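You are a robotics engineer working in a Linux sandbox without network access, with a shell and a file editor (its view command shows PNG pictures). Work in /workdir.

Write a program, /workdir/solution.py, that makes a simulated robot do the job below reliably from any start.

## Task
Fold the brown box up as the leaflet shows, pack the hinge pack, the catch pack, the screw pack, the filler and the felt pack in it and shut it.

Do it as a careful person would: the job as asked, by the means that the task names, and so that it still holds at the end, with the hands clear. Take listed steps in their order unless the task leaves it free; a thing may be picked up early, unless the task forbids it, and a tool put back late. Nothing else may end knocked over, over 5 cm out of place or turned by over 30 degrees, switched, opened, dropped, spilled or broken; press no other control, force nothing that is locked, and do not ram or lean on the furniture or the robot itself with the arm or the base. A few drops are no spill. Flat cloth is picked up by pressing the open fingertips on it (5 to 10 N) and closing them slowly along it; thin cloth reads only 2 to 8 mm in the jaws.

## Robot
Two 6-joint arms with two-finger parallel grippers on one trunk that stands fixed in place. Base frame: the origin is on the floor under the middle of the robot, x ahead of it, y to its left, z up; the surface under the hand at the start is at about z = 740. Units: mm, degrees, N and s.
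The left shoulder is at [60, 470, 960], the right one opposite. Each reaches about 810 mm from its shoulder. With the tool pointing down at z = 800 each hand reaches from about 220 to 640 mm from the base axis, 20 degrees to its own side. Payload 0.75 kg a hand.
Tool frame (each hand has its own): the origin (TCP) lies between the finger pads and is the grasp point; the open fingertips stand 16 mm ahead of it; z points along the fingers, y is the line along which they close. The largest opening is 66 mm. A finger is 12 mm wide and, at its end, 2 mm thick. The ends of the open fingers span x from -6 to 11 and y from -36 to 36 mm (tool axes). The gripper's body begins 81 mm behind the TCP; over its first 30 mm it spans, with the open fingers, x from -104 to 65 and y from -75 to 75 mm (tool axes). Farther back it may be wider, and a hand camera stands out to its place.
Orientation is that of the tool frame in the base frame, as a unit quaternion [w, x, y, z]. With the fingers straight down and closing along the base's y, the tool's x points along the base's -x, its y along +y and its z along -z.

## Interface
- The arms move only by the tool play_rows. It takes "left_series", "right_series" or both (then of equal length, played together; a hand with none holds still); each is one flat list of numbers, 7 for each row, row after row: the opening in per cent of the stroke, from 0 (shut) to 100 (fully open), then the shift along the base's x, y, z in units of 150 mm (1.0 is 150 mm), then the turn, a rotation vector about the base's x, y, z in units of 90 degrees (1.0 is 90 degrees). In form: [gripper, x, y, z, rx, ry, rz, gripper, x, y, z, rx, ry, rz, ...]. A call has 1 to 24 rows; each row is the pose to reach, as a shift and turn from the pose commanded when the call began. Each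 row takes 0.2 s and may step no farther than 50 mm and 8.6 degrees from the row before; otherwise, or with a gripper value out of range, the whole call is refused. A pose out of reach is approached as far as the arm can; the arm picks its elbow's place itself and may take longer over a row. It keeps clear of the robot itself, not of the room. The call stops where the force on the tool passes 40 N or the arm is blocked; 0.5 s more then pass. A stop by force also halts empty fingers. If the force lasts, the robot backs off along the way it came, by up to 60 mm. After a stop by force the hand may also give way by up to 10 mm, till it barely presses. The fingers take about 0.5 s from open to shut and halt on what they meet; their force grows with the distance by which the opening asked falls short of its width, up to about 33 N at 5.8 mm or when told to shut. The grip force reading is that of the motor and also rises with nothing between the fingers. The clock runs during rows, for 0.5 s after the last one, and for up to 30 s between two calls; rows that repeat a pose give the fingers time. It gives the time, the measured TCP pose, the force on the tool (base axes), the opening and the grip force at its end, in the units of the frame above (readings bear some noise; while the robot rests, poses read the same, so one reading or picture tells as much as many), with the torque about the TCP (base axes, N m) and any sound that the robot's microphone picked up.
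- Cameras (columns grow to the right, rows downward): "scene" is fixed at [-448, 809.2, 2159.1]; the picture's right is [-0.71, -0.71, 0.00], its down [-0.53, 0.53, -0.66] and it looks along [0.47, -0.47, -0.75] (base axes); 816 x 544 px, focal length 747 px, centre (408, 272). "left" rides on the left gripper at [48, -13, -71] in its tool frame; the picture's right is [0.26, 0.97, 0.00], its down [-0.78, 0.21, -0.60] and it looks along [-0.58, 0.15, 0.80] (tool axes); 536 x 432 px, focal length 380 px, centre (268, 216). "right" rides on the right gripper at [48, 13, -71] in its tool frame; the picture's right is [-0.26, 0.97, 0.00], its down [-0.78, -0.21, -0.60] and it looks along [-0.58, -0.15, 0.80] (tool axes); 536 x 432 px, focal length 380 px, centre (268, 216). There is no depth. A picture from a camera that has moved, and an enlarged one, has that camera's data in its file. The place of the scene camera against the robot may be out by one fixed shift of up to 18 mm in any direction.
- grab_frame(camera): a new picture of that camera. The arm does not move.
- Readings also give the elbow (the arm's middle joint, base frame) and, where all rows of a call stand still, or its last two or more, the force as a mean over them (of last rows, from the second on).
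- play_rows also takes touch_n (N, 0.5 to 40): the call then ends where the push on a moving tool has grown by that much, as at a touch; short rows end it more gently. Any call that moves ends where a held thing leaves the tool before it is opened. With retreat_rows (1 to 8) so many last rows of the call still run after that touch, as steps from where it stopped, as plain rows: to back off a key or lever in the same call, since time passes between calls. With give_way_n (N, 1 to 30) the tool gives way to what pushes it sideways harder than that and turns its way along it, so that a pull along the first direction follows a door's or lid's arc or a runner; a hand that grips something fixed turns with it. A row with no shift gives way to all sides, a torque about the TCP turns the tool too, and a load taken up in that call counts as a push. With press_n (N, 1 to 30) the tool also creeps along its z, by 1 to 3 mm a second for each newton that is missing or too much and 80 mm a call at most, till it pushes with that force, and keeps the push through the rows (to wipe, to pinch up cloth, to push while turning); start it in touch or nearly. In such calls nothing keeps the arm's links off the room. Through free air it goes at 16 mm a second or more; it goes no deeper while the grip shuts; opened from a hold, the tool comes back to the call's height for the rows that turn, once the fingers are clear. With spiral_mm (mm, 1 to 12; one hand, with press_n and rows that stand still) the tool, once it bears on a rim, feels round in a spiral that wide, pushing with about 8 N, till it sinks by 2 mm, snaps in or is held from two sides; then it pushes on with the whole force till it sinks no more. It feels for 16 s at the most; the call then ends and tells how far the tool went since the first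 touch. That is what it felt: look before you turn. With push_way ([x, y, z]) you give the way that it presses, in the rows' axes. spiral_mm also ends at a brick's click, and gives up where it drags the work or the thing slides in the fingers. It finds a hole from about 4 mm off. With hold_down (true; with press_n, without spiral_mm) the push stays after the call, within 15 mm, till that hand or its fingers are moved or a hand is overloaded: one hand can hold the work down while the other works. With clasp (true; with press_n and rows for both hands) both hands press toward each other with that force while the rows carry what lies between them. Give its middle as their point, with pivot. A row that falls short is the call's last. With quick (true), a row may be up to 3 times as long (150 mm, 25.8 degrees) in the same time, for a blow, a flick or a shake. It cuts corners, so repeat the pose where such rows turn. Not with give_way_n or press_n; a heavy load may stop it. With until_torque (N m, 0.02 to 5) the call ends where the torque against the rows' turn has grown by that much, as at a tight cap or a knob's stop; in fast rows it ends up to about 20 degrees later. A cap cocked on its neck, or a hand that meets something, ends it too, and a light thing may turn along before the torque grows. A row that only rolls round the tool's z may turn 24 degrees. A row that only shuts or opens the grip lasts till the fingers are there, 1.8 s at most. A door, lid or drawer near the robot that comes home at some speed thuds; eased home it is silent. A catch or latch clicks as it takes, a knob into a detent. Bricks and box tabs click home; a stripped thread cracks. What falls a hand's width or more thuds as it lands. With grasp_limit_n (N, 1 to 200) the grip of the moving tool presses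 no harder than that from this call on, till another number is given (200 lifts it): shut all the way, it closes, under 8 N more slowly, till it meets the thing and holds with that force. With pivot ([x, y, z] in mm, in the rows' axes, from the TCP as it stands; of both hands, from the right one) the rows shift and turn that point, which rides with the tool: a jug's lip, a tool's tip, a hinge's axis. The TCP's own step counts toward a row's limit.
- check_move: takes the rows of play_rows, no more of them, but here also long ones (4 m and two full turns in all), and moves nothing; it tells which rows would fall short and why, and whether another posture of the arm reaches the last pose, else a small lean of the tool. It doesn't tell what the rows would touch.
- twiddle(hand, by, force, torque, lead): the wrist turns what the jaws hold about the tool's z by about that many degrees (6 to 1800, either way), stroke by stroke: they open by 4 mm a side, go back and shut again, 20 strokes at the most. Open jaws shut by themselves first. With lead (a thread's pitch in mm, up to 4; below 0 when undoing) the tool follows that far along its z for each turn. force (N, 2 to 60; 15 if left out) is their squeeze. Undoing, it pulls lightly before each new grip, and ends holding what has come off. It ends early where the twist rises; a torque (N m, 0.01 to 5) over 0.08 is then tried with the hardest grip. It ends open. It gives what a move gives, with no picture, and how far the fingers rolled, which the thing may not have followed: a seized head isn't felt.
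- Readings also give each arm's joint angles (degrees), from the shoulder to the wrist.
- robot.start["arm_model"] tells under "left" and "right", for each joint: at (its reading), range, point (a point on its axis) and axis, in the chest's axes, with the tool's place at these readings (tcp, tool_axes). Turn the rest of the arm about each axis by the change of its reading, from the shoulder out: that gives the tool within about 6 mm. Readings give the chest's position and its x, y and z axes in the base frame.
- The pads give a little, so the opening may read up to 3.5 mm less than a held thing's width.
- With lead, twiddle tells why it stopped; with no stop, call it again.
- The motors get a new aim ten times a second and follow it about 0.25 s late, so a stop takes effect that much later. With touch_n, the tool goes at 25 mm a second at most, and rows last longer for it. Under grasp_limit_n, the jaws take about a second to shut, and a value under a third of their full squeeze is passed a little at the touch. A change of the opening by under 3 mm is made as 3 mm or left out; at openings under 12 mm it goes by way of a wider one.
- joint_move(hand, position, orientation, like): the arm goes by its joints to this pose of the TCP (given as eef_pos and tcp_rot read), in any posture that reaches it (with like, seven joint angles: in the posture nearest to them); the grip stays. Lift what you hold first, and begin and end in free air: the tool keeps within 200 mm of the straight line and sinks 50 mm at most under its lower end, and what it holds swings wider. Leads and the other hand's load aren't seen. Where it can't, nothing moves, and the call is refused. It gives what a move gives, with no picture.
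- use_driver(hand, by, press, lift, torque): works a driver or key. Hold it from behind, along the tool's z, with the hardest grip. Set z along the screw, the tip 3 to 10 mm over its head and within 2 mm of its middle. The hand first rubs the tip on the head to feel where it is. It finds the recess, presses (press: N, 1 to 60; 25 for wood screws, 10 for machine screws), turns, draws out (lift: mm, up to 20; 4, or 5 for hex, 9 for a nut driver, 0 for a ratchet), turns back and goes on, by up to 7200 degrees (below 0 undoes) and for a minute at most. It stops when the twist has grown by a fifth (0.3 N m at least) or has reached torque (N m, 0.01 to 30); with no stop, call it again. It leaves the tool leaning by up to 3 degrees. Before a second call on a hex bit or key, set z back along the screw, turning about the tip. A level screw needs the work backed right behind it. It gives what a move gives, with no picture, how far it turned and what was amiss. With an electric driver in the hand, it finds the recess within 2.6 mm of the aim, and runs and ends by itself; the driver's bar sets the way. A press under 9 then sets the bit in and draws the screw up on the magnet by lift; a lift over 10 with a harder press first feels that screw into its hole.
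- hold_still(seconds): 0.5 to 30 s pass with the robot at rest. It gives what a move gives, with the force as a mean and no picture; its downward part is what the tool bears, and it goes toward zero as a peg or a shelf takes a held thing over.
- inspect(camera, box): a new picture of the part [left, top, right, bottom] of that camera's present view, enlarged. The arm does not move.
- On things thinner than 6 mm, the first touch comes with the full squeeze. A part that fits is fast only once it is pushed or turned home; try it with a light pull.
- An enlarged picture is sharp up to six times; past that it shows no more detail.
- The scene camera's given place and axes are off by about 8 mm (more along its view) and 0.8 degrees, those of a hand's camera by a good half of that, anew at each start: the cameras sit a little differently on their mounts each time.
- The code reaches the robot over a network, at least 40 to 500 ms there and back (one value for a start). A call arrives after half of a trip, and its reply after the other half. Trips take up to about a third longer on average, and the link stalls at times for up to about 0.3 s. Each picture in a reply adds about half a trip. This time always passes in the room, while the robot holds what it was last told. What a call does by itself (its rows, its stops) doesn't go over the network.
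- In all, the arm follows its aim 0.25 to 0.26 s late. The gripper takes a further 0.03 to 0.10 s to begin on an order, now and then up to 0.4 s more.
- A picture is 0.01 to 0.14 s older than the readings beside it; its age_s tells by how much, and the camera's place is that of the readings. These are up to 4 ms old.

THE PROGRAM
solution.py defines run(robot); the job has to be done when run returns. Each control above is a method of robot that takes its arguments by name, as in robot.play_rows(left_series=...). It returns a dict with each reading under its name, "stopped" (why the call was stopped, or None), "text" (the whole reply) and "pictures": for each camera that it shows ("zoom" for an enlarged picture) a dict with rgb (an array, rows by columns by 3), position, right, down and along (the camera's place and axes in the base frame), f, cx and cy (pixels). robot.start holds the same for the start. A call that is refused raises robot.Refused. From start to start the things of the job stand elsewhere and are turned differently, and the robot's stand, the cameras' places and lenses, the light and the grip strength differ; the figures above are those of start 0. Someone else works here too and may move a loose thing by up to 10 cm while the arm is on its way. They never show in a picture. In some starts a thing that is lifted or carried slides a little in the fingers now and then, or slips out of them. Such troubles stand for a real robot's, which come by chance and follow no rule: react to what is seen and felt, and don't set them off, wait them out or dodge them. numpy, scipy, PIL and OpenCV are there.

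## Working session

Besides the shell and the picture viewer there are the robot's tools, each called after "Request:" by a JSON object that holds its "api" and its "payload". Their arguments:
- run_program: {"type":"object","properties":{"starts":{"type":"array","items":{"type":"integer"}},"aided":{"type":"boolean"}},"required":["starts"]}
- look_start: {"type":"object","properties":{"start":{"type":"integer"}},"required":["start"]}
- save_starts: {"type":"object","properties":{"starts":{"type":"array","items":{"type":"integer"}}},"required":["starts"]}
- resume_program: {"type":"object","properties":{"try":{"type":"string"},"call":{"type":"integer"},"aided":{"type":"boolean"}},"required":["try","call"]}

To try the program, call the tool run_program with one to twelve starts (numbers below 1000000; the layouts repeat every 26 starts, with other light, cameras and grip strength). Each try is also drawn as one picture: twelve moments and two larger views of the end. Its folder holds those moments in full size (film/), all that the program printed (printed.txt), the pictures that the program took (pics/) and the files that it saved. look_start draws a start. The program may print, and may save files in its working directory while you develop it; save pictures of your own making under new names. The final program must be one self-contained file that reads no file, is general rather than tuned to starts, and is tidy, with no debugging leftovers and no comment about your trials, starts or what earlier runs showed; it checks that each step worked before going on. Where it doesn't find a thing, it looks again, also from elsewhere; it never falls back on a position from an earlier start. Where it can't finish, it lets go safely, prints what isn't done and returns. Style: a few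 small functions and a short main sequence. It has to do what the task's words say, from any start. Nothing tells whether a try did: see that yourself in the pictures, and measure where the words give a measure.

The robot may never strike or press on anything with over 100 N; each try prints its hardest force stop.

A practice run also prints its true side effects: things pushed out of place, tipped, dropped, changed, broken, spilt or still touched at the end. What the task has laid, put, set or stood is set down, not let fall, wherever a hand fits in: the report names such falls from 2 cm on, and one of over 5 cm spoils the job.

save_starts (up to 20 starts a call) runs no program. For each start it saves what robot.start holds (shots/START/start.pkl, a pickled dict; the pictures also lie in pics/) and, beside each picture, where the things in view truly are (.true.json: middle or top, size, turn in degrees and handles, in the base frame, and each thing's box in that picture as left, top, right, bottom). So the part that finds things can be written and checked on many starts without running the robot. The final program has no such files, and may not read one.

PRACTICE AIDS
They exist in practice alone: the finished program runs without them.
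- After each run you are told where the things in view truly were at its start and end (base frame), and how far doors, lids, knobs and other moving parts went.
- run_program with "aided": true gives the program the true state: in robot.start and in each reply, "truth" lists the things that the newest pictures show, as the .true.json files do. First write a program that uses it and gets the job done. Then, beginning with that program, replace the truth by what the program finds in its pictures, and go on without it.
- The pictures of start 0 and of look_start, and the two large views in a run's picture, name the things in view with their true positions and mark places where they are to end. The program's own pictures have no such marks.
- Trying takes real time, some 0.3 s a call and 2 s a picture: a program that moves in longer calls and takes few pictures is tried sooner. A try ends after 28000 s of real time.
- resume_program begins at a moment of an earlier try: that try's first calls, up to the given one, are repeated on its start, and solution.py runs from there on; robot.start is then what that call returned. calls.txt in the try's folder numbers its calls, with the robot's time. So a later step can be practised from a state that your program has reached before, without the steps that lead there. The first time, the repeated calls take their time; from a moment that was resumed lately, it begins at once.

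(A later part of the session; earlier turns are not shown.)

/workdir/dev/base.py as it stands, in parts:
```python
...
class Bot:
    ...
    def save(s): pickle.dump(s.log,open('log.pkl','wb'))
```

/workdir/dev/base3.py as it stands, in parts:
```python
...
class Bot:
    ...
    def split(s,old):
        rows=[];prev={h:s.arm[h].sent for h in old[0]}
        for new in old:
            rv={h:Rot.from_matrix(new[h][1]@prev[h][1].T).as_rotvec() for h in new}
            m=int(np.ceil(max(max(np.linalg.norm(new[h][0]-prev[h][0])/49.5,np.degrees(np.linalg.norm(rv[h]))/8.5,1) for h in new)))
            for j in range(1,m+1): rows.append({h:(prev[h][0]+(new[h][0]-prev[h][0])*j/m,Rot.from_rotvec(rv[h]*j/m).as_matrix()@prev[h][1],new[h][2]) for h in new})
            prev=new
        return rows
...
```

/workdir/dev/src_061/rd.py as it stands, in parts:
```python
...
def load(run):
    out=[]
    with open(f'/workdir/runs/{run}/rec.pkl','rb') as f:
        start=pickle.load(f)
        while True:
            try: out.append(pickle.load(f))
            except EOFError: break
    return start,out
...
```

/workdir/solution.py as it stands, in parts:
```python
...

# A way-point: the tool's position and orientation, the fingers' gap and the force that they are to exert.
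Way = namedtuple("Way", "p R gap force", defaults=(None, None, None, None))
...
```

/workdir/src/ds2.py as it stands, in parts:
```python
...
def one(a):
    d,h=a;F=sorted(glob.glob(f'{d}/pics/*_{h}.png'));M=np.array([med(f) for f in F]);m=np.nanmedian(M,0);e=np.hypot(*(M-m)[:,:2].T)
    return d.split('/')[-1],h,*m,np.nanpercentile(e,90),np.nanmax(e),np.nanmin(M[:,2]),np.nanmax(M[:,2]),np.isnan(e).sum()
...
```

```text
truly, at the end (base frame, mm): brown box wall top middle [399.0, 100.0, 795.0], turned to 89.0 degrees (shut 90.0, open 0.0); brown box front wall middle [399.0, 103.0, 768.0], turned to 89.5 degrees (shut 90.0, open 0.0); brown box inner wall middle [399.0, 96.0, 769.0], turned to 91.5 degrees (shut 90.0, open 0.0); brown box back wall middle [399.0, -101.0, 768.0], turned to 87.8 degrees (shut 90.0, open 0.0); brown box lid middle [399.0, -6.0, 791.0], turned to 94.1 degrees (shut 90.0, open 0.0); brown box left side middle [501.0, 1.0, 768.0], turned to 89.6 degrees (shut 90.0, open 0.0); brown box left lid wing middle [493.0, -3.0, 770.0], turned to 98.8 degrees (shut 90.0, open 0.0); brown box right lid wing middle [304.0, -3.0, 770.0], turned to 94.0 degrees (shut 90.0, open 0.0); brown box right side middle [297.0, 1.0, 768.0], turned to 89.6 degrees (shut 90.0, open 0.0)
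truly, parts that move: brown box front wall turns from 90 (shut) to 0 (open) degrees: -0 at the start, -0 to 90.5 on the way, 89.5 at the end; brown box wall top turns from 90 (shut) to 0 (open) degrees: -0 at the start, -0.4 to 98.3 on the way, 89 at the end; brown box inner wall turns from 90 (shut) to 0 (open) degrees: 0 at the start, 0 to 111 on the way, 91.5 at the end; brown box right front ear turns from 90 (shut) to 0 (open) degrees: -0 at the start, -27.9 to 145.9 on the way, 89.6 at the end; brown box right side turns from 90 (shut) to 0 (open) degrees: 0 at the start, 0 to 146.8 on the way, 89.6 at the end; brown box left front ear turns from 90 (shut) to 0 (open) degrees: -0 at the start, -29.7 to 144.1 on the way, 89.6 at the end; brown box left side turns from 90 (shut) to 0 (open) degrees: 0 at the start, 0 to 147.3 on the way, 89.6 at the end; brown box lid turns from 90 (shut) to 0 (open) degrees: 0 at the start, -2.2 to 94.2 on the way, 94.1 at the end

start 273: the program ran to its end; ended at 1652 s after 785 calls; force stops 1, the hardest at 40 N; side effects: none; picture: runs/064_start273/film.png
truly, at the start (base frame, mm): brown box middle [448.0, 103.0, 741.0], turned 159.0 degrees; hinge pack middle [311.0, 301.0, 750.0], turned 10.0 degrees; brown box inside top [448.0, 102.0, 743.0], turned 159.0 degrees; catch pack middle [409.0, -501.0, 750.0], turned 56.0 degrees; screw pack middle [483.0, 411.0, 750.0], turned 64.0 degrees; filler middle [679.0, -486.0, 750.0], turned 141.0 degrees; felt pack middle [513.0, -368.0, 749.0], turned 26.0 degrees; brown box right side middle [329.0, 149.0, 741.0], turned to 0.0 degrees (shut 90.0, open 0.0); brown box right back ear middle [283.0, 30.0, 741.0], turned to 0.0 degrees (shut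 90.0, open 0.0); brown box back wall middle [402.0, -16.0, 741.0], turned to -0.0 degrees (shut 90.0, open 0.0); wide door rail middle [433.0, -953.0, 755.0], turned -90.0 degrees; brown box right front ear middle [374.0, 268.0, 741.0], turned to -0.0 degrees (shut 90.0, open 0.0); brown box right lid wing middle [247.0, -92.0, 741.0], turned to 0.0 degrees (shut 90.0, open 0.0); brown box front wall middle [494.0, 223.0, 741.0], turned to -0.0 degrees (shut 90.0, open 0.0); brown box lid middle [358.0, -131.0, 741.0], turned to 0.0 degrees (shut 90.0, open 0.0); brown box left side middle [568.0, 57.0, 741.0], turned to 0.0 degrees (shut 90.0, open 0.0)
truly, at the end (base frame, mm): brown box wall top middle [386.0, 102.0, 795.0], turned to 89.2 degrees (shut 90.0, open 0.0); brown box back wall middle [390.0, -99.0, 768.0], turned to 87.8 degrees (shut 90.0, open 0.0); brown box front wall middle [386.0, 105.0, 768.0], turned to 89.5 degrees (shut 90.0, open 0.0); brown box inner wall middle [386.0, 99.0, 769.0], turned to 91.2 degrees (shut 90.0, open 0.0); brown box lid middle [388.0, -3.0, 791.0], turned to 94.2 degrees (shut 90.0, open 0.0); brown box left lid wing middle [482.0, 1.0, 770.0], turned to 97.9 degrees (shut 90.0, open 0.0); brown box right lid wing middle [293.0, -2.0, 770.0], turned to 96.0 degrees (shut 90.0, open 0.0); brown box left side middle [490.0, 6.0, 768.0], turned to 89.6 degrees (shut 90.0, open 0.0); brown box right side middle [286.0, 2.0, 768.0], turned to 89.6 degrees (shut 90.0, open 0.0)
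truly, parts that move: brown box right side turns from 90 (shut) to 0 (open) degrees: 0 at the start, 0 to 153.3 on the way, 89.6 at the end; brown box right back ear turns from 90 (shut) to 0 (open) degrees: 0 at the start, -53.9 to 147.2 on the way, 89.5 at the end; brown box back wall turns from 90 (shut) to 0 (open) degrees: -0 at the start, -0.5 to 90.5 on the way, 87.8 at the end; brown box right front ear turns from 90 (shut) to 0 (open) degrees: -0 at the start, -53.9 to 146.1 on the way, 89.6 at the end; brown box right lid wing turns from 90 (shut) to 0 (open) degrees: 0 at the start, 0 to 160.8 on the way, 96 at the end; brown box front wall turns from 90 (shut) to 0 (open) degrees: -0 at the start, -0 to 90.6 on the way, 89.5 at the end; brown box lid turns from 90 (shut) to 0 (open) degrees: 0 at the start, -2.4 to 94.2 on the way, 94.2 at the end; brown box left side turns from 90 (shut) to 0 (open) degrees: 0 at the start, 0 to 142.6 on the way, 89.6 at the end
While trying to move the box: stopped in row 4 (right hand): the force on the tool passed its limit at 40 N (the readings are from after the stop); the commanded pose is now the measured one
While trying to pack the catch pack: the catch pack is not between the fingers

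start 276: the program ran to its end; ended at 1356 s after 718 calls; force stops 0; side effects: none; picture: runs/064_start276/film.png
truly, at the start (base frame, mm): brown box middle [412.0, 122.0, 741.0], turned 154.0 degrees; hinge pack middle [374.0, 448.0, 750.0], turned -15.0 degrees; brown box inside top [411.0, 120.0, 743.0], turned 154.0 degrees; catch pack middle [313.0, -476.0, 750.0], turned -117.0 degrees; screw pack middle [553.0, 426.0, 750.0], turned -145.0 degrees; filler middle [540.0, -244.0, 750.0], turned 96.0 degrees; felt pack middle [447.0, -285.0, 749.0], turned 152.0 degrees; brown box right side middle [296.0, 178.0, 741.0], turned to 0.0 degrees (shut 90.0, open 0.0); brown box front wall middle [468.0, 237.0, 741.0], turned to -0.0 degrees (shut 90.0, open 0.0); brown box right front ear middle [353.0, 292.0, 741.0], turned to -0.0 degrees (shut 90.0, open 0.0); brown box wall top middle [481.0, 264.0, 741.0], turned to -0.0 degrees (shut 90.0, open 0.0); brown box back wall middle [355.0, 6.0, 741.0], turned to -0.0 degrees (shut 90.0, open 0.0); brown box lid middle [301.0, -104.0, 741.0], turned to 0.0 degrees (shut 90.0, open 0.0); brown box left side middle [527.0, 66.0, 741.0], turned to 0.0 degrees (shut 90.0, open 0.0); brown box inner wall middle [494.0, 290.0, 741.0], turned to -0.0 degrees (shut 90.0, open 0.0); brown box right back ear middle [241.0, 63.0, 741.0], turned to 0.0 degrees (shut 90.0, open 0.0)
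truly, at the end (base frame, mm): brown box middle [391.0, 0.0, 741.0], turned 180.0 degrees; brown box wall top middle [392.0, 98.0, 795.0], turned to 90.3 degrees (shut 90.0, open 0.0); brown box back wall middle [391.0, -103.0, 768.0], turned to 87.8 degrees (shut 90.0, open 0.0); brown box front wall middle [392.0, 102.0, 768.0], turned to 89.5 degrees (shut 90.0, open 0.0); brown box inner wall middle [392.0, 95.0, 768.0], turned to 90.2 degrees (shut 90.0, open 0.0); brown box lid middle [391.0, -7.0, 791.0], turned to 94.2 degrees (shut 90.0, open 0.0); brown box right lid wing middle [297.0, -4.0, 770.0], turned to 96.4 degrees (shut 90.0, open 0.0); brown box left side middle [493.0, 0.0, 768.0], turned to 89.6 degrees (shut 90.0, open 0.0); brown box right side middle [290.0, 0.0, 768.0], turned to 89.6 degrees (shut 90.0, open 0.0)
truly, parts that move: brown box right side turns from 90 (shut) to 0 (open) degrees: 0 at the start, 0 to 148.3 on the way, 89.6 at the end; brown box front wall turns from 90 (shut) to 0 (open) degrees: -0 at the start, -0 to 90.6 on the way, 89.5 at the end; brown box right front ear turns from 90 (shut) to 0 (open) degrees: -0 at the start, -33.9 to 145.4 on the way, 89.6 at the end; brown box wall top turns from 90 (shut) to 0 (open) degrees: -0 at the start, -0.3 to 98.2 on the way, 90.3 at the end; brown box back wall turns from 90 (shut) to 0 (open) degrees: -0 at the start, -0.3 to 90.5 on the way, 87.8 at the end; brown box lid turns from 90 (shut) to 0 (open) degrees: 0 at the start, -2.3 to 94.2 on the way, 94.2 at the end; brown box left side turns from 90 (shut) to 0 (open) degrees: 0 at the start, 0 to 145.1 on the way, 89.6 at the end; brown box inner wall turns from 90 (shut) to 0 (open) degrees: -0 at the start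, -0 to 109.5 on the way, 90.2 at the end

start 277: the program ran to its end; ended at 1516 s after 790 calls; force stops 0; side effects: none; picture: runs/064_start277/film.png
truly, at the start (base frame, mm): brown box middle [394.0, 137.0, 741.0], turned 157.0 degrees; hinge pack middle [303.0, 470.0, 750.0], turned 158.0 degrees; brown box inside top [393.0, 135.0, 743.0], turned 157.0 degrees; catch pack middle [523.0, -217.0, 750.0], turned -78.0 degrees; screw pack middle [487.0, 424.0, 750.0], turned 160.0 degrees; felt pack middle [410.0, -426.0, 749.0], turned 158.0 degrees; brown box right side middle [276.0, 187.0, 741.0], turned to 0.0 degrees (shut 90.0, open 0.0); brown box front wall middle [444.0, 255.0, 741.0], turned to -0.0 degrees (shut 90.0, open 0.0); brown box lid middle [296.0, -95.0, 741.0], turned to 0.0 degrees (shut 90.0, open 0.0); brown box right front ear middle [326.0, 304.0, 741.0], turned to -0.0 degrees (shut 90.0, open 0.0); brown box wall top middle [456.0, 282.0, 741.0], turned to -0.0 degrees (shut 90.0, open 0.0); brown box left lid wing middle [403.0, -144.0, 741.0], turned to 0.0 degrees (shut 90.0, open 0.0); brown box lid flap middle [249.0, -204.0, 741.0], turned to 0.0 degrees (shut 90.0, open 0.0); brown box inner wall middle [468.0, 309.0, 741.0], turned to 0.0 degrees (shut 90.0, open 0.0); brown box back wall middle [344.0, 19.0, 741.0], turned to -0.0 degrees (shut 90.0, open 0.0); brown box left side middle [512.0, 86.0, 741.0], turned to 0.0 degrees (shut 90.0, open 0.0)
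truly, at the end (base frame, mm): brown box middle [392.0, -2.0, 741.0], turned 180.0 degrees; brown box wall top middle [392.0, 96.0, 795.0], turned to 89.9 degrees (shut 90.0, open 0.0); brown box back wall middle [391.0, -105.0, 768.0], turned to 87.8 degrees (shut 90.0, open 0.0); brown box front wall middle [392.0, 100.0, 768.0], turned to 89.5 degrees (shut 90.0, open 0.0); brown box inner wall middle [392.0, 93.0, 768.0], turned to 90.6 degrees (shut 90.0, open 0.0); brown box lid middle [392.0, -9.0, 791.0], turned to 94.2 degrees (shut 90.0, open 0.0); brown box left lid wing middle [486.0, -7.0, 770.0], turned to 98.5 degrees (shut 90.0, open 0.0); brown box right lid wing middle [297.0, -6.0, 770.0], turned to 96.4 degrees (shut 90.0, open 0.0); brown box left side middle [493.0, -3.0, 768.0], turned to 89.6 degrees (shut 90.0, open 0.0); brown box right side middle [290.0, -1.0, 768.0], turned to 89.6 degrees (shut 90.0, open 0.0)
truly, parts that move: brown box right side turns from 90 (shut) to 0 (open) degrees: 0 at the start, 0 to 142.3 on the way, 89.6 at the end; brown box front wall turns from 90 (shut) to 0 (open) degrees: -0 at the start, -0.1 to 90.6 on the way, 89.5 at the end; brown box lid turns from 90 (shut) to 0 (open) degrees: 0 at the start, -2.5 to 94.2 on the way, 94.2 at the end; brown box right front ear turns from 90 (shut) to 0 (open) degrees: -0 at the start, -16.7 to 147.5 on the way, 89.6 at the end; brown box wall top turns from 90 (shut) to 0 (open) degrees: -0 at the start, -0.4 to 98.2 on the way, 89.9 at the end; brown box left lid wing turns from 90 (shut) to 0 (open) degrees: 0 at the start, 0 to 166.7 on the way, 98.5 at the end; brown box lid flap turns from 90 (shut) to 0 (open) degrees: 0 at the start, -8.9 to 115.9 on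 the way, 84.2 at the end; brown box inner wall turns from 90 (shut) to 0 (open) degrees: 0 at the start, 0 to 111 on the way, 90.6 at the end

start 282: the program ran to its end; ended at 1526 s after 814 calls; force stops 0; side effects: none; picture: runs/064_start282/film.png
truly, at the start (base frame, mm): brown box middle [438.0, 0.0, 741.0], turned -171.0 degrees; hinge pack middle [353.0, 254.0, 750.0], turned 178.0 degrees; brown box inside top [438.0, -2.0, 743.0], turned -171.0 degrees; catch pack middle [381.0, -519.0, 750.0], turned 106.0 degrees; screw pack middle [401.0, 395.0, 750.0], turned -17.0 degrees; filler middle [486.0, -527.0, 750.0], turned -32.0 degrees; felt pack middle [690.0, -468.0, 749.0], turned 60.0 degrees; brown box right side middle [311.0, -20.0, 741.0], turned to 0.0 degrees (shut 90.0, open 0.0); brown box right front ear middle [292.0, 106.0, 741.0], turned to -0.0 degrees (shut 90.0, open 0.0); brown box right lid wing middle [360.0, -270.0, 741.0], turned to 0.0 degrees (shut 90.0, open 0.0); brown box front wall middle [418.0, 127.0, 741.0], turned to -0.0 degrees (shut 90.0, open 0.0); brown box wall top middle [413.0, 156.0, 741.0], turned to -0.0 degrees (shut 90.0, open 0.0); brown box lid middle [476.0, -248.0, 741.0], turned to 0.0 degrees (shut 90.0, open 0.0); brown box inner wall middle [409.0, 185.0, 741.0], turned to 0.0 degrees (shut 90.0, open 0.0); brown box lid flap middle [495.0, -365.0, 741.0], turned to 0.0 degrees (shut 90.0, open 0.0); brown box right back ear middle [331.0, -146.0, 741.0], turned to 0.0 degrees (shut 90.0, open 0.0)
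truly, at the end (base frame, mm): brown box middle [391.0, 2.0, 741.0], turned -180.0 degrees; brown box wall top middle [390.0, 101.0, 795.0], turned to 89.7 degrees (shut 90.0, open 0.0); brown box front wall middle [390.0, 104.0, 768.0], turned to 89.5 degrees (shut 90.0, open 0.0); brown box inner wall middle [390.0, 97.0, 768.0], turned to 90.7 degrees (shut 90.0, open 0.0); brown box back wall middle [391.0, -100.0, 768.0], turned to 87.9 degrees (shut 90.0, open 0.0); brown box lid flap middle [390.0, 93.0, 766.0], turned to 84.5 degrees (shut 90.0, open 0.0); brown box lid middle [391.0, -5.0, 791.0], turned to 93.9 degrees (shut 90.0, open 0.0); brown box left lid wing middle [484.0, -2.0, 770.0], turned to 98.6 degrees (shut 90.0, open 0.0); brown box left side middle [492.0, 2.0, 768.0], turned to 89.6 degrees (shut 90.0, open 0.0); brown box right lid wing middle [296.0, -2.0, 770.0], turned to 97.6 degrees (shut 90.0, open 0.0)
truly, parts that move: brown box right side turns from 90 (shut) to 0 (open) degrees: 0 at the start, 0 to 149.5 on the way, 89.6 at the end; brown box right front ear turns from 90 (shut) to 0 (open) degrees: -0 at the start, -39.5 to 145.7 on the way, 89.6 at the end; brown box right lid wing turns from 90 (shut) to 0 (open) degrees: 0 at the start, 0 to 164.8 on the way, 97.6 at the end; brown box front wall turns from 90 (shut) to 0 (open) degrees: -0 at the start, -0 to 90.5 on the way, 89.5 at the end; brown box wall top turns from 90 (shut) to 0 (open) degrees: -0 at the start, -0.5 to 98.2 on the way, 89.7 at the end; brown box lid turns from 90 (shut) to 0 (open) degrees: 0 at the start, -2.4 to 93.9 on the way, 93.9 at the end; brown box inner wall turns from 90 (shut) to 0 (open) degrees: 0 at the start, -0.6 to 111.1 on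 the way, 90.7 at the end; brown box lid flap turns from 90 (shut) to 0 (open) degrees: 0 at the start, -9.6 to 117.4 on the way, 84.5 at the end
While trying to move the hinge pack aside: the hinge pack is not between the fingers

start 283: the program ran to its end; ended at 1513 s after 809 calls; force stops 0; side effects: none; picture: runs/064_start283/film.png
truly, at the start (base frame, mm): brown box middle [415.0, 43.0, 741.0], turned 179.0 degrees; hinge pack middle [308.0, 404.0, 750.0], turned 78.0 degrees; brown box inside top [414.0, 42.0, 743.0], turned 179.0 degrees; catch pack middle [508.0, -421.0, 750.0], turned -139.0 degrees; filler middle [551.0, -341.0, 750.0], turned -90.0 degrees; felt pack middle [373.0, -523.0, 749.0], turned 83.0 degrees; brown box right front ear middle [288.0, 172.0, 741.0], turned to -0.0 degrees (shut 90.0, open 0.0); brown box front wall middle [416.0, 171.0, 741.0], turned to -0.0 degrees (shut 90.0, open 0.0); brown box right side middle [286.0, 44.0, 741.0], turned to 0.0 degrees (shut 90.0, open 0.0); brown box wall top middle [416.0, 201.0, 741.0], turned to -0.0 degrees (shut 90.0, open 0.0); brown box inner wall middle [416.0, 231.0, 741.0], turned to 0.0 degrees (shut 90.0, open 0.0); brown box right lid wing middle [294.0, -210.0, 741.0], turned to 0.0 degrees (shut 90.0, open 0.0); brown box right back ear middle [285.0, -83.0, 741.0], turned to 0.0 degrees (shut 90.0, open 0.0); brown box lid middle [412.0, -208.0, 741.0], turned to 0.0 degrees (shut 90.0, open 0.0); brown box back wall middle [413.0, -85.0, 741.0], turned to -0.0 degrees (shut 90.0, open 0.0); brown box left front ear middle [544.0, 169.0, 741.0], turned to -0.0 degrees (shut 90.0, open 0.0)
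truly, at the end (base frame, mm): brown box wall top middle [407.0, 96.0, 795.0], turned to 89.6 degrees (shut 90.0, open 0.0); brown box back wall middle [406.0, -105.0, 768.0], turned to 87.8 degrees (shut 90.0, open 0.0); brown box front wall middle [407.0, 100.0, 768.0], turned to 89.5 degrees (shut 90.0, open 0.0); brown box inner wall middle [407.0, 93.0, 768.0], turned to 90.9 degrees (shut 90.0, open 0.0); brown box lid middle [407.0, -9.0, 791.0], turned to 94.2 degrees (shut 90.0, open 0.0); brown box right lid wing middle [312.0, -6.0, 770.0], turned to 95.6 degrees (shut 90.0, open 0.0); brown box right side middle [305.0, -2.0, 768.0], turned to 89.6 degrees (shut 90.0, open 0.0); brown box left side middle [508.0, -2.0, 768.0], turned to 89.6 degrees (shut 90.0, open 0.0)
truly, parts that move: brown box right front ear turns from 90 (shut) to 0 (open) degrees: -0 at the start, -34.3 to 144.1 on the way, 89.6 at the end; brown box front wall turns from 90 (shut) to 0 (open) degrees: -0 at the start, -0 to 90.5 on the way, 89.5 at the end; brown box right side turns from 90 (shut) to 0 (open) degrees: 0 at the start, 0 to 148.3 on the way, 89.6 at the end; brown box wall top turns from 90 (shut) to 0 (open) degrees: -0 at the start, -0.3 to 98.3 on the way, 89.6 at the end; brown box inner wall turns from 90 (shut) to 0 (open) degrees: 0 at the start, 0 to 110.3 on the way, 90.9 at the end; brown box right lid wing turns from 90 (shut) to 0 (open) degrees: 0 at the start, 0 to 160.4 on the way, 95.6 at the end; brown box right back ear turns from 90 (shut) to 0 (open) degrees: 0 at the start, -34.3 to 149.4 on the way, 89.5 at the end; brown box lid turns from 90 (shut) to 0 (open) degrees: 0 at the start, -2.5 to 94.2 on the way, 94.2 at the end
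```

```bash
cd /workdir && cp solution.py dev/solution_064.py && cat > src/sheet.py <<'EOF'
"""sheet.py RUN: for each try, top views of the last look into the open tray (left, right camera) and of the shut box"""
import sys,glob,json,numpy as np,cv2
from PIL import Image
def top(f,z,cx=392,half=130,n=200):
    j=json.load(open(f[:-4]+'.json'));rgb=np.array(Image.open(f).convert('RGB'));s=np.linspace(half,-half,n)
    P=np.stack(np.broadcast_arrays(cx+s[:,None],s[None,:],z),-1)-j['position'];d=P@j['along']
    return cv2.remap(rgb,np.float32(j['cx']+j['f']*(P@j['right'])/d),np.float32(j['cy']+j['f']*(P@j['down'])/d),cv2.INTER_LINEAR)
cells=[]
for d in sorted(glob.glob(f'/workdir/runs/{sys.argv[1]}_start*')):
    L,R=(sorted(glob.glob(f'{d}/pics/*_{h}.png'),key=lambda f:int(f.split('/')[-1].split('_')[0])) for h in('left','right'))
    im=np.hstack([top(L[-3],760),top(R[-3],760),top(L[-1],794)]).copy();cv2.putText(im,d.split('start')[1],(4,16),0,.6,(255,255,0),2);cells.append(im)
cells+=[0*cells[0]]*(len(cells)%2)
Image.fromarray(np.vstack([np.hstack(cells[i:i+2]) for i in range(0,len(cells),2)])).save(f'/workdir/dev/sheet{sys.argv[1]}.png')
EOF
python3 src/sheet.py 064; python3 src/sheet.py 063
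```

```text
(no output)
```

View /workdir/dev/sheet064.png

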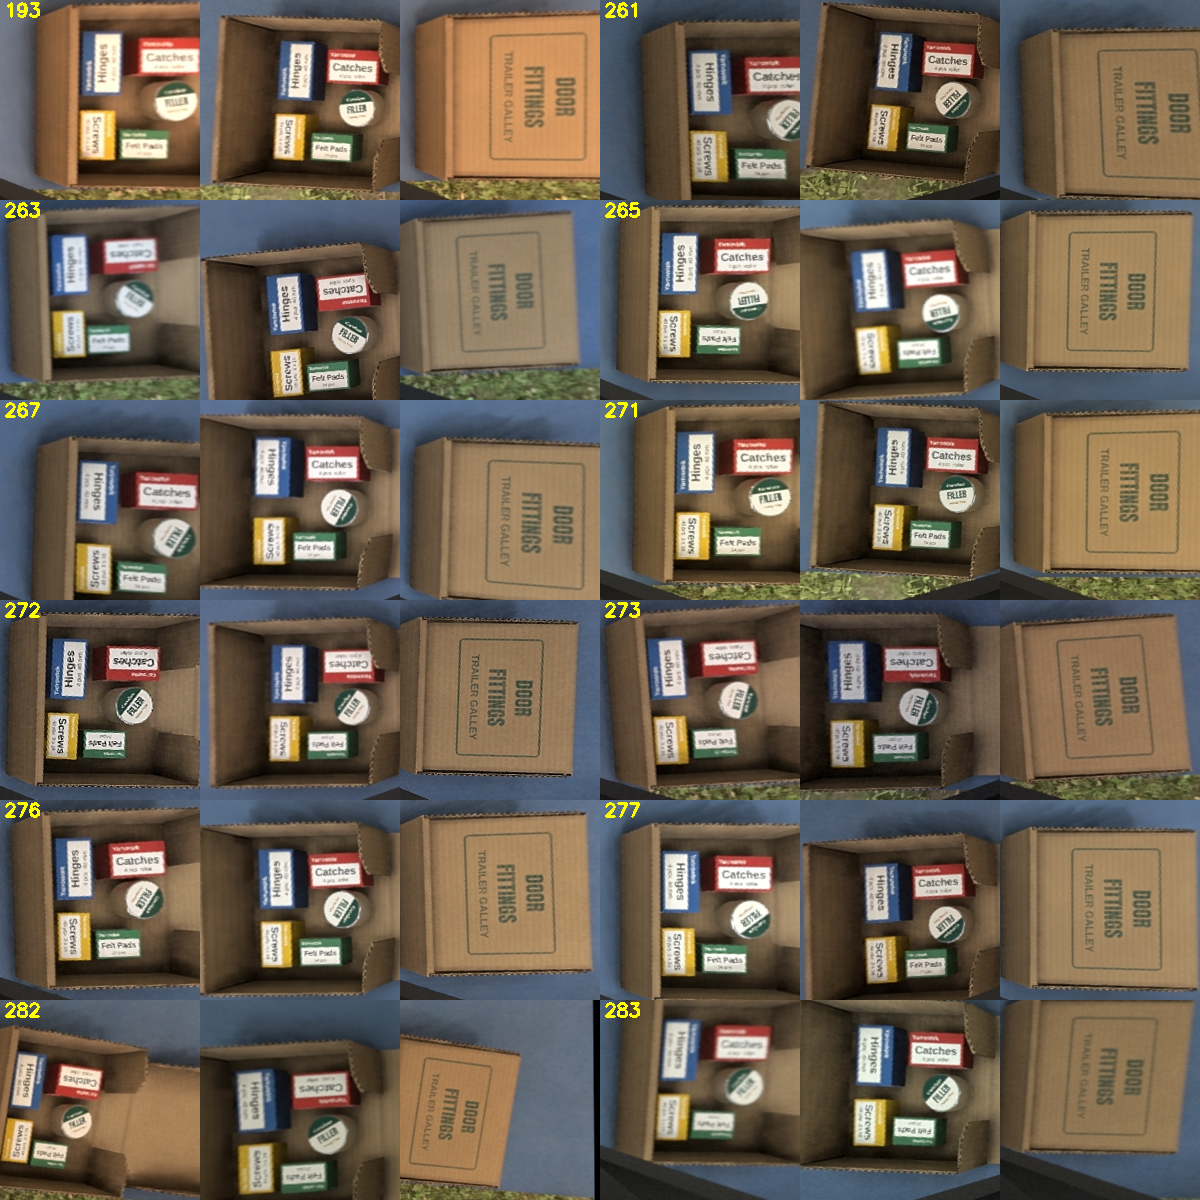

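View /workdir/dev/sheet063.png

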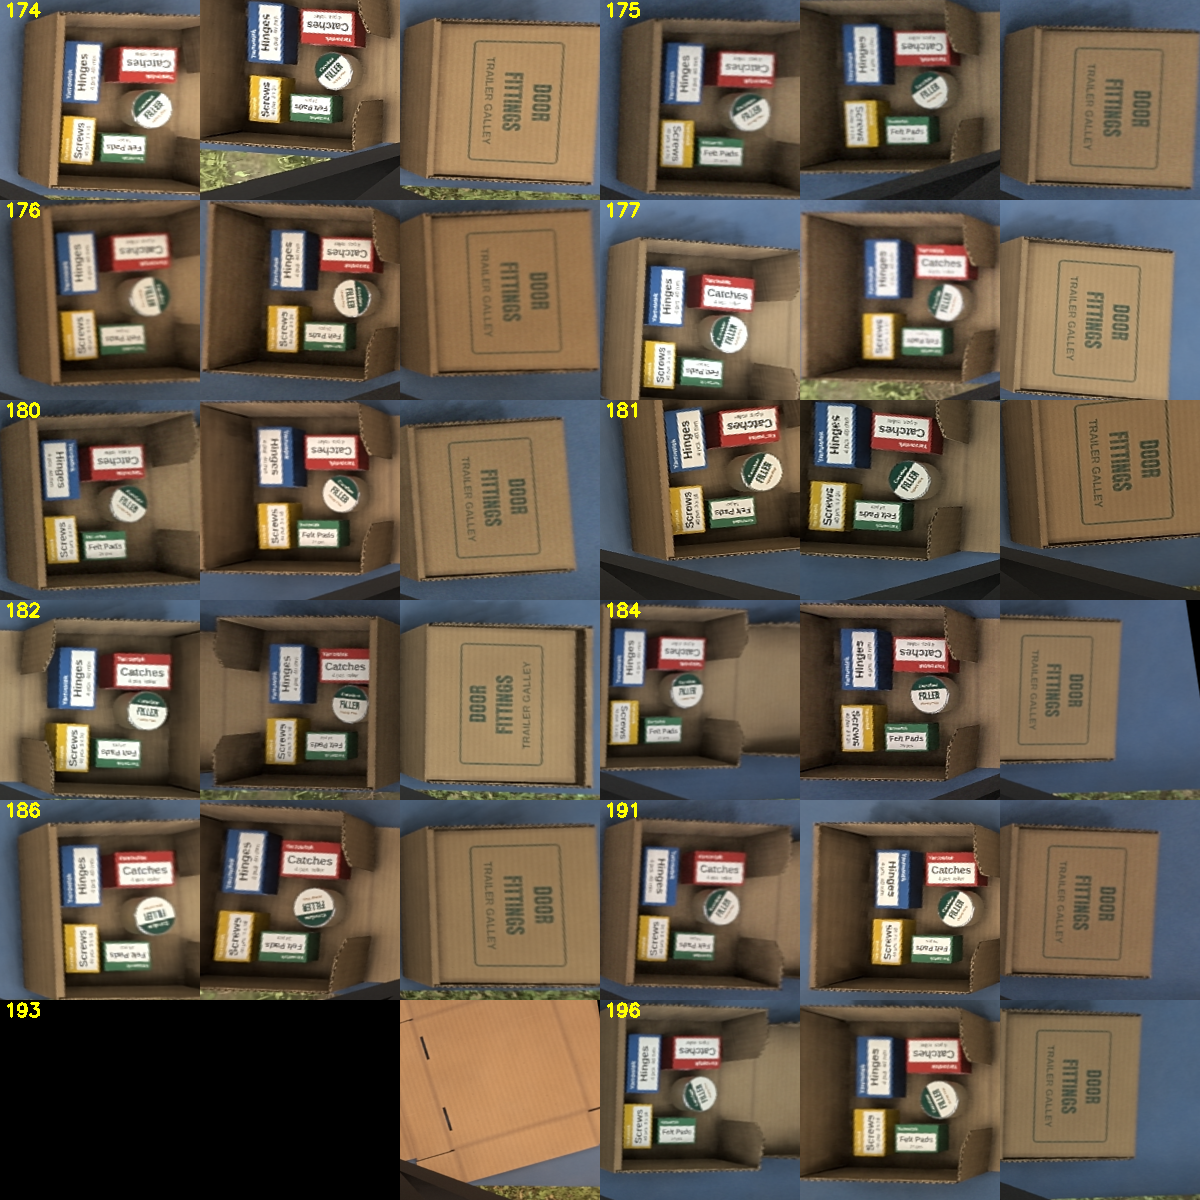

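View /workdir/runs/064_start273/film.png

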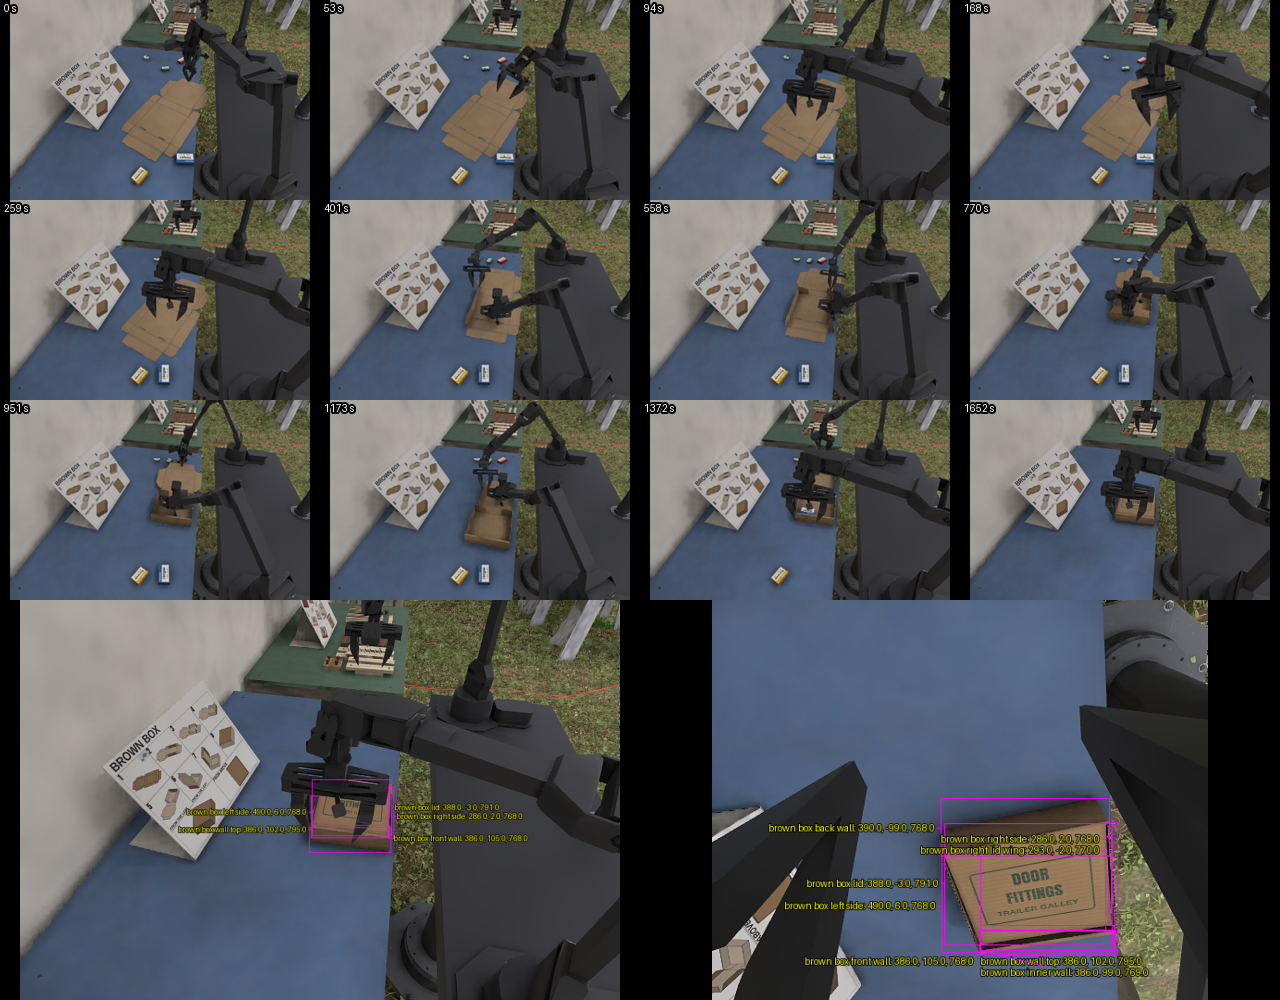

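Request:
{"api": "save_starts", "payload": {"starts": [1001,1002,1003,1004,1005,1006,1007,1008,1009,1010,1011,1012,1013,1014,1015,1016,1017,1018,1019,1020]}}

```text
shots/1001: start.pkl, pics/000_scene.true.json, pics/000_right.true.json, pics/000_left.true.json
shots/1002: start.pkl, pics/000_scene.true.json, pics/000_right.true.json, pics/000_left.true.json
shots/1003: start.pkl, pics/000_scene.true.json, pics/000_right.true.json, pics/000_left.true.json
shots/1004: start.pkl, pics/000_scene.true.json, pics/000_right.true.json, pics/000_left.true.json
shots/1005: start.pkl, pics/000_scene.true.json, pics/000_right.true.json, pics/000_left.true.json
shots/1006: start.pkl, pics/000_scene.true.json, pics/000_right.true.json, pics/000_left.true.json
shots/1007: start.pkl, pics/000_scene.true.json, pics/000_right.true.json, pics/000_left.true.json
shots/1008: start.pkl, pics/000_scene.true.json, pics/000_right.true.json, pics/000_left.true.json
shots/1009: start.pkl, pics/000_scene.true.json, pics/000_right.true.json, pics/000_left.true.json
shots/1010: start.pkl, pics/000_scene.true.json, pics/000_right.true.json, pics/000_left.true.json
shots/1011: start.pkl, pics/000_scene.true.json, pics/000_right.true.json, pics/000_left.true.json
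shots/1012: start.pkl, pics/000_scene.true.json, pics/000_right.true.json, pics/000_left.true.json
shots/1013: start.pkl, pics/000_scene.true.json, pics/000_right.true.json, pics/000_left.true.json
shots/1014: start.pkl, pics/000_scene.true.json, pics/000_right.true.json, pics/000_left.true.json
shots/1015: start.pkl, pics/000_scene.true.json, pics/000_right.true.json, pics/000_left.true.json
shots/1016: start.pkl, pics/000_scene.true.json, pics/000_right.true.json, pics/000_left.true.json
shots/1017: start.pkl, pics/000_scene.true.json, pics/000_right.true.json, pics/000_left.true.json
shots/1018: start.pkl, pics/000_scene.true.json, pics/000_right.true.json, pics/000_left.true.json
shots/1019: start.pkl, pics/000_scene.true.json, pics/000_right.true.json, pics/000_left.true.json
shots/1020: start.pkl, pics/000_scene.true.json, pics/000_right.true.json, pics/000_left.true.json
```

Request:
{"api": "save_starts", "payload": {"starts": [1021,1022,1023,1024,1025,1026,1027,1028,1029,1030,1031,1032,1033,1034,1035,1036,1037,1038,1039,1040]}}

```text
shots/1021: start.pkl, pics/000_scene.true.json, pics/000_right.true.json, pics/000_left.true.json
shots/1022: start.pkl, pics/000_scene.true.json, pics/000_right.true.json, pics/000_left.true.json
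shots/1023: start.pkl, pics/000_scene.true.json, pics/000_right.true.json, pics/000_left.true.json
shots/1024: start.pkl, pics/000_scene.true.json, pics/000_right.true.json, pics/000_left.true.json
shots/1025: start.pkl, pics/000_scene.true.json, pics/000_right.true.json, pics/000_left.true.json
shots/1026: start.pkl, pics/000_scene.true.json, pics/000_right.true.json, pics/000_left.true.json
shots/1027: start.pkl, pics/000_scene.true.json, pics/000_right.true.json, pics/000_left.true.json
shots/1028: start.pkl, pics/000_scene.true.json, pics/000_right.true.json, pics/000_left.true.json
shots/1029: start.pkl, pics/000_scene.true.json, pics/000_right.true.json, pics/000_left.true.json
shots/1030: start.pkl, pics/000_scene.true.json, pics/000_right.true.json, pics/000_left.true.json
shots/1031: start.pkl, pics/000_scene.true.json, pics/000_right.true.json, pics/000_left.true.json
shots/1032: start.pkl, pics/000_scene.true.json, pics/000_right.true.json, pics/000_left.true.json
shots/1033: start.pkl, pics/000_scene.true.json, pics/000_right.true.json, pics/000_left.true.json
shots/1034: start.pkl, pics/000_scene.true.json, pics/000_right.true.json, pics/000_left.true.json
shots/1035: start.pkl, pics/000_scene.true.json, pics/000_right.true.json, pics/000_left.true.json
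shots/1036: start.pkl, pics/000_scene.true.json, pics/000_right.true.json, pics/000_left.true.json
shots/1037: start.pkl, pics/000_scene.true.json, pics/000_right.true.json, pics/000_left.true.json
shots/1038: start.pkl, pics/000_scene.true.json, pics/000_right.true.json, pics/000_left.true.json
shots/1039: start.pkl, pics/000_scene.true.json, pics/000_right.true.json, pics/000_left.true.json
shots/1040: start.pkl, pics/000_scene.true.json, pics/000_right.true.json, pics/000_left.true.json
```

Request:
{"api": "save_starts", "payload": {"starts": [1041,1042,1043,1044,1045,1046,1047,1048,1049,1050,1051,1052,1053,1054,1055,1056,1057,1058,1059,1060]}}

```text
shots/1041: start.pkl, pics/000_scene.true.json, pics/000_right.true.json, pics/000_left.true.json
shots/1042: start.pkl, pics/000_scene.true.json, pics/000_right.true.json, pics/000_left.true.json
shots/1043: start.pkl, pics/000_scene.true.json, pics/000_right.true.json, pics/000_left.true.json
shots/1044: start.pkl, pics/000_scene.true.json, pics/000_right.true.json, pics/000_left.true.json
shots/1045: start.pkl, pics/000_scene.true.json, pics/000_right.true.json, pics/000_left.true.json
shots/1046: start.pkl, pics/000_scene.true.json, pics/000_right.true.json, pics/000_left.true.json
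shots/1047: start.pkl, pics/000_scene.true.json, pics/000_right.true.json, pics/000_left.true.json
shots/1048: start.pkl, pics/000_scene.true.json, pics/000_right.true.json, pics/000_left.true.json
shots/1049: start.pkl, pics/000_scene.true.json, pics/000_right.true.json, pics/000_left.true.json
shots/1050: start.pkl, pics/000_scene.true.json, pics/000_right.true.json, pics/000_left.true.json
shots/1051: start.pkl, pics/000_scene.true.json, pics/000_right.true.json, pics/000_left.true.json
shots/1052: start.pkl, pics/000_scene.true.json, pics/000_right.true.json, pics/000_left.true.json
shots/1053: start.pkl, pics/000_scene.true.json, pics/000_right.true.json, pics/000_left.true.json
shots/1054: start.pkl, pics/000_scene.true.json, pics/000_right.true.json, pics/000_left.true.json
shots/1055: start.pkl, pics/000_scene.true.json, pics/000_right.true.json, pics/000_left.true.json
shots/1056: start.pkl, pics/000_scene.true.json, pics/000_right.true.json, pics/000_left.true.json
shots/1057: start.pkl, pics/000_scene.true.json, pics/000_right.true.json, pics/000_left.true.json
shots/1058: start.pkl, pics/000_scene.true.json, pics/000_right.true.json, pics/000_left.true.json
shots/1059: start.pkl, pics/000_scene.true.json, pics/000_right.true.json, pics/000_left.true.json
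shots/1060: start.pkl, pics/000_scene.true.json, pics/000_right.true.json, pics/000_left.true.json
```

Request:
{"api": "save_starts", "payload": {"starts": [1061,1062,1063,1064,1065,1066,1067,1068,1069,1070,1071,1072,1073,1074,1075,1076,1077,1078,1079,1080]}}

```text
shots/1061: start.pkl, pics/000_scene.true.json, pics/000_right.true.json, pics/000_left.true.json
shots/1062: start.pkl, pics/000_scene.true.json, pics/000_right.true.json, pics/000_left.true.json
shots/1063: start.pkl, pics/000_scene.true.json, pics/000_right.true.json, pics/000_left.true.json
shots/1064: start.pkl, pics/000_scene.true.json, pics/000_right.true.json, pics/000_left.true.json
shots/1065: start.pkl, pics/000_scene.true.json, pics/000_right.true.json, pics/000_left.true.json
shots/1066: start.pkl, pics/000_scene.true.json, pics/000_right.true.json, pics/000_left.true.json
shots/1067: start.pkl, pics/000_scene.true.json, pics/000_right.true.json, pics/000_left.true.json
shots/1068: start.pkl, pics/000_scene.true.json, pics/000_right.true.json, pics/000_left.true.json
shots/1069: start.pkl, pics/000_scene.true.json, pics/000_right.true.json, pics/000_left.true.json
shots/1070: start.pkl, pics/000_scene.true.json, pics/000_right.true.json, pics/000_left.true.json
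shots/1071: start.pkl, pics/000_scene.true.json, pics/000_right.true.json, pics/000_left.true.json
shots/1072: start.pkl, pics/000_scene.true.json, pics/000_right.true.json, pics/000_left.true.json
shots/1073: start.pkl, pics/000_scene.true.json, pics/000_right.true.json, pics/000_left.true.json
shots/1074: start.pkl, pics/000_scene.true.json, pics/000_right.true.json, pics/000_left.true.json
shots/1075: start.pkl, pics/000_scene.true.json, pics/000_right.true.json, pics/000_left.true.json
shots/1076: start.pkl, pics/000_scene.true.json, pics/000_right.true.json, pics/000_left.true.json
shots/1077: start.pkl, pics/000_scene.true.json, pics/000_right.true.json, pics/000_left.true.json
shots/1078: start.pkl, pics/000_scene.true.json, pics/000_right.true.json, pics/000_left.true.json
shots/1079: start.pkl, pics/000_scene.true.json, pics/000_right.true.json, pics/000_left.true.json
shots/1080: start.pkl, pics/000_scene.true.json, pics/000_right.true.json, pics/000_left.true.json
```

Request:
{"api": "save_starts", "payload": {"starts": [1081,1082,1083,1084,1085,1086,1087,1088,1089,1090,1091,1092,1093,1094,1095,1096,1097,1098,1099,1100]}}

```text
shots/1081: start.pkl, pics/000_scene.true.json, pics/000_right.true.json, pics/000_left.true.json
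shots/1082: start.pkl, pics/000_scene.true.json, pics/000_right.true.json, pics/000_left.true.json
shots/1083: start.pkl, pics/000_scene.true.json, pics/000_right.true.json, pics/000_left.true.json
shots/1084: start.pkl, pics/000_scene.true.json, pics/000_right.true.json, pics/000_left.true.json
shots/1085: start.pkl, pics/000_scene.true.json, pics/000_right.true.json, pics/000_left.true.json
shots/1086: start.pkl, pics/000_scene.true.json, pics/000_right.true.json, pics/000_left.true.json
shots/1087: start.pkl, pics/000_scene.true.json, pics/000_right.true.json, pics/000_left.true.json
shots/1088: start.pkl, pics/000_scene.true.json, pics/000_right.true.json, pics/000_left.true.json
shots/1089: start.pkl, pics/000_scene.true.json, pics/000_right.true.json, pics/000_left.true.json
shots/1090: start.pkl, pics/000_scene.true.json, pics/000_right.true.json, pics/000_left.true.json
shots/1091: start.pkl, pics/000_scene.true.json, pics/000_right.true.json, pics/000_left.true.json
shots/1092: start.pkl, pics/000_scene.true.json, pics/000_right.true.json, pics/000_left.true.json
shots/1093: start.pkl, pics/000_scene.true.json, pics/000_right.true.json, pics/000_left.true.json
shots/1094: start.pkl, pics/000_scene.true.json, pics/000_right.true.json, pics/000_left.true.json
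shots/1095: start.pkl, pics/000_scene.true.json, pics/000_right.true.json, pics/000_left.true.json
shots/1096: start.pkl, pics/000_scene.true.json, pics/000_right.true.json, pics/000_left.true.json
shots/1097: start.pkl, pics/000_scene.true.json, pics/000_right.true.json, pics/000_left.true.json
shots/1098: start.pkl, pics/000_scene.true.json, pics/000_right.true.json, pics/000_left.true.json
shots/1099: start.pkl, pics/000_scene.true.json, pics/000_right.true.json, pics/000_left.true.json
shots/1100: start.pkl, pics/000_scene.true.json, pics/000_right.true.json, pics/000_left.true.json
```

Request:
{"api": "save_starts", "payload": {"starts": [1101,1102,1103,1104,1105,1106,1107,1108,1109,1110,1111,1112,1113,1114,1115,1116,1117,1118,1119,1120]}}

```text
shots/1101: start.pkl, pics/000_scene.true.json, pics/000_right.true.json, pics/000_left.true.json
shots/1102: start.pkl, pics/000_scene.true.json, pics/000_right.true.json, pics/000_left.true.json
shots/1103: start.pkl, pics/000_scene.true.json, pics/000_right.true.json, pics/000_left.true.json
shots/1104: start.pkl, pics/000_scene.true.json, pics/000_right.true.json, pics/000_left.true.json
shots/1105: start.pkl, pics/000_scene.true.json, pics/000_right.true.json, pics/000_left.true.json
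shots/1106: start.pkl, pics/000_scene.true.json, pics/000_right.true.json, pics/000_left.true.json
shots/1107: start.pkl, pics/000_scene.true.json, pics/000_right.true.json, pics/000_left.true.json
shots/1108: start.pkl, pics/000_scene.true.json, pics/000_right.true.json, pics/000_left.true.json
shots/1109: start.pkl, pics/000_scene.true.json, pics/000_right.true.json, pics/000_left.true.json
shots/1110: start.pkl, pics/000_scene.true.json, pics/000_right.true.json, pics/000_left.true.json
shots/1111: start.pkl, pics/000_scene.true.json, pics/000_right.true.json, pics/000_left.true.json
shots/1112: start.pkl, pics/000_scene.true.json, pics/000_right.true.json, pics/000_left.true.json
shots/1113: start.pkl, pics/000_scene.true.json, pics/000_right.true.json, pics/000_left.true.json
shots/1114: start.pkl, pics/000_scene.true.json, pics/000_right.true.json, pics/000_left.true.json
shots/1115: start.pkl, pics/000_scene.true.json, pics/000_right.true.json, pics/000_left.true.json
shots/1116: start.pkl, pics/000_scene.true.json, pics/000_right.true.json, pics/000_left.true.json
shots/1117: start.pkl, pics/000_scene.true.json, pics/000_right.true.json, pics/000_left.true.json
shots/1118: start.pkl, pics/000_scene.true.json, pics/000_right.true.json, pics/000_left.true.json
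shots/1119: start.pkl, pics/000_scene.true.json, pics/000_right.true.json, pics/000_left.true.json
shots/1120: start.pkl, pics/000_scene.true.json, pics/000_right.true.json, pics/000_left.true.json
```

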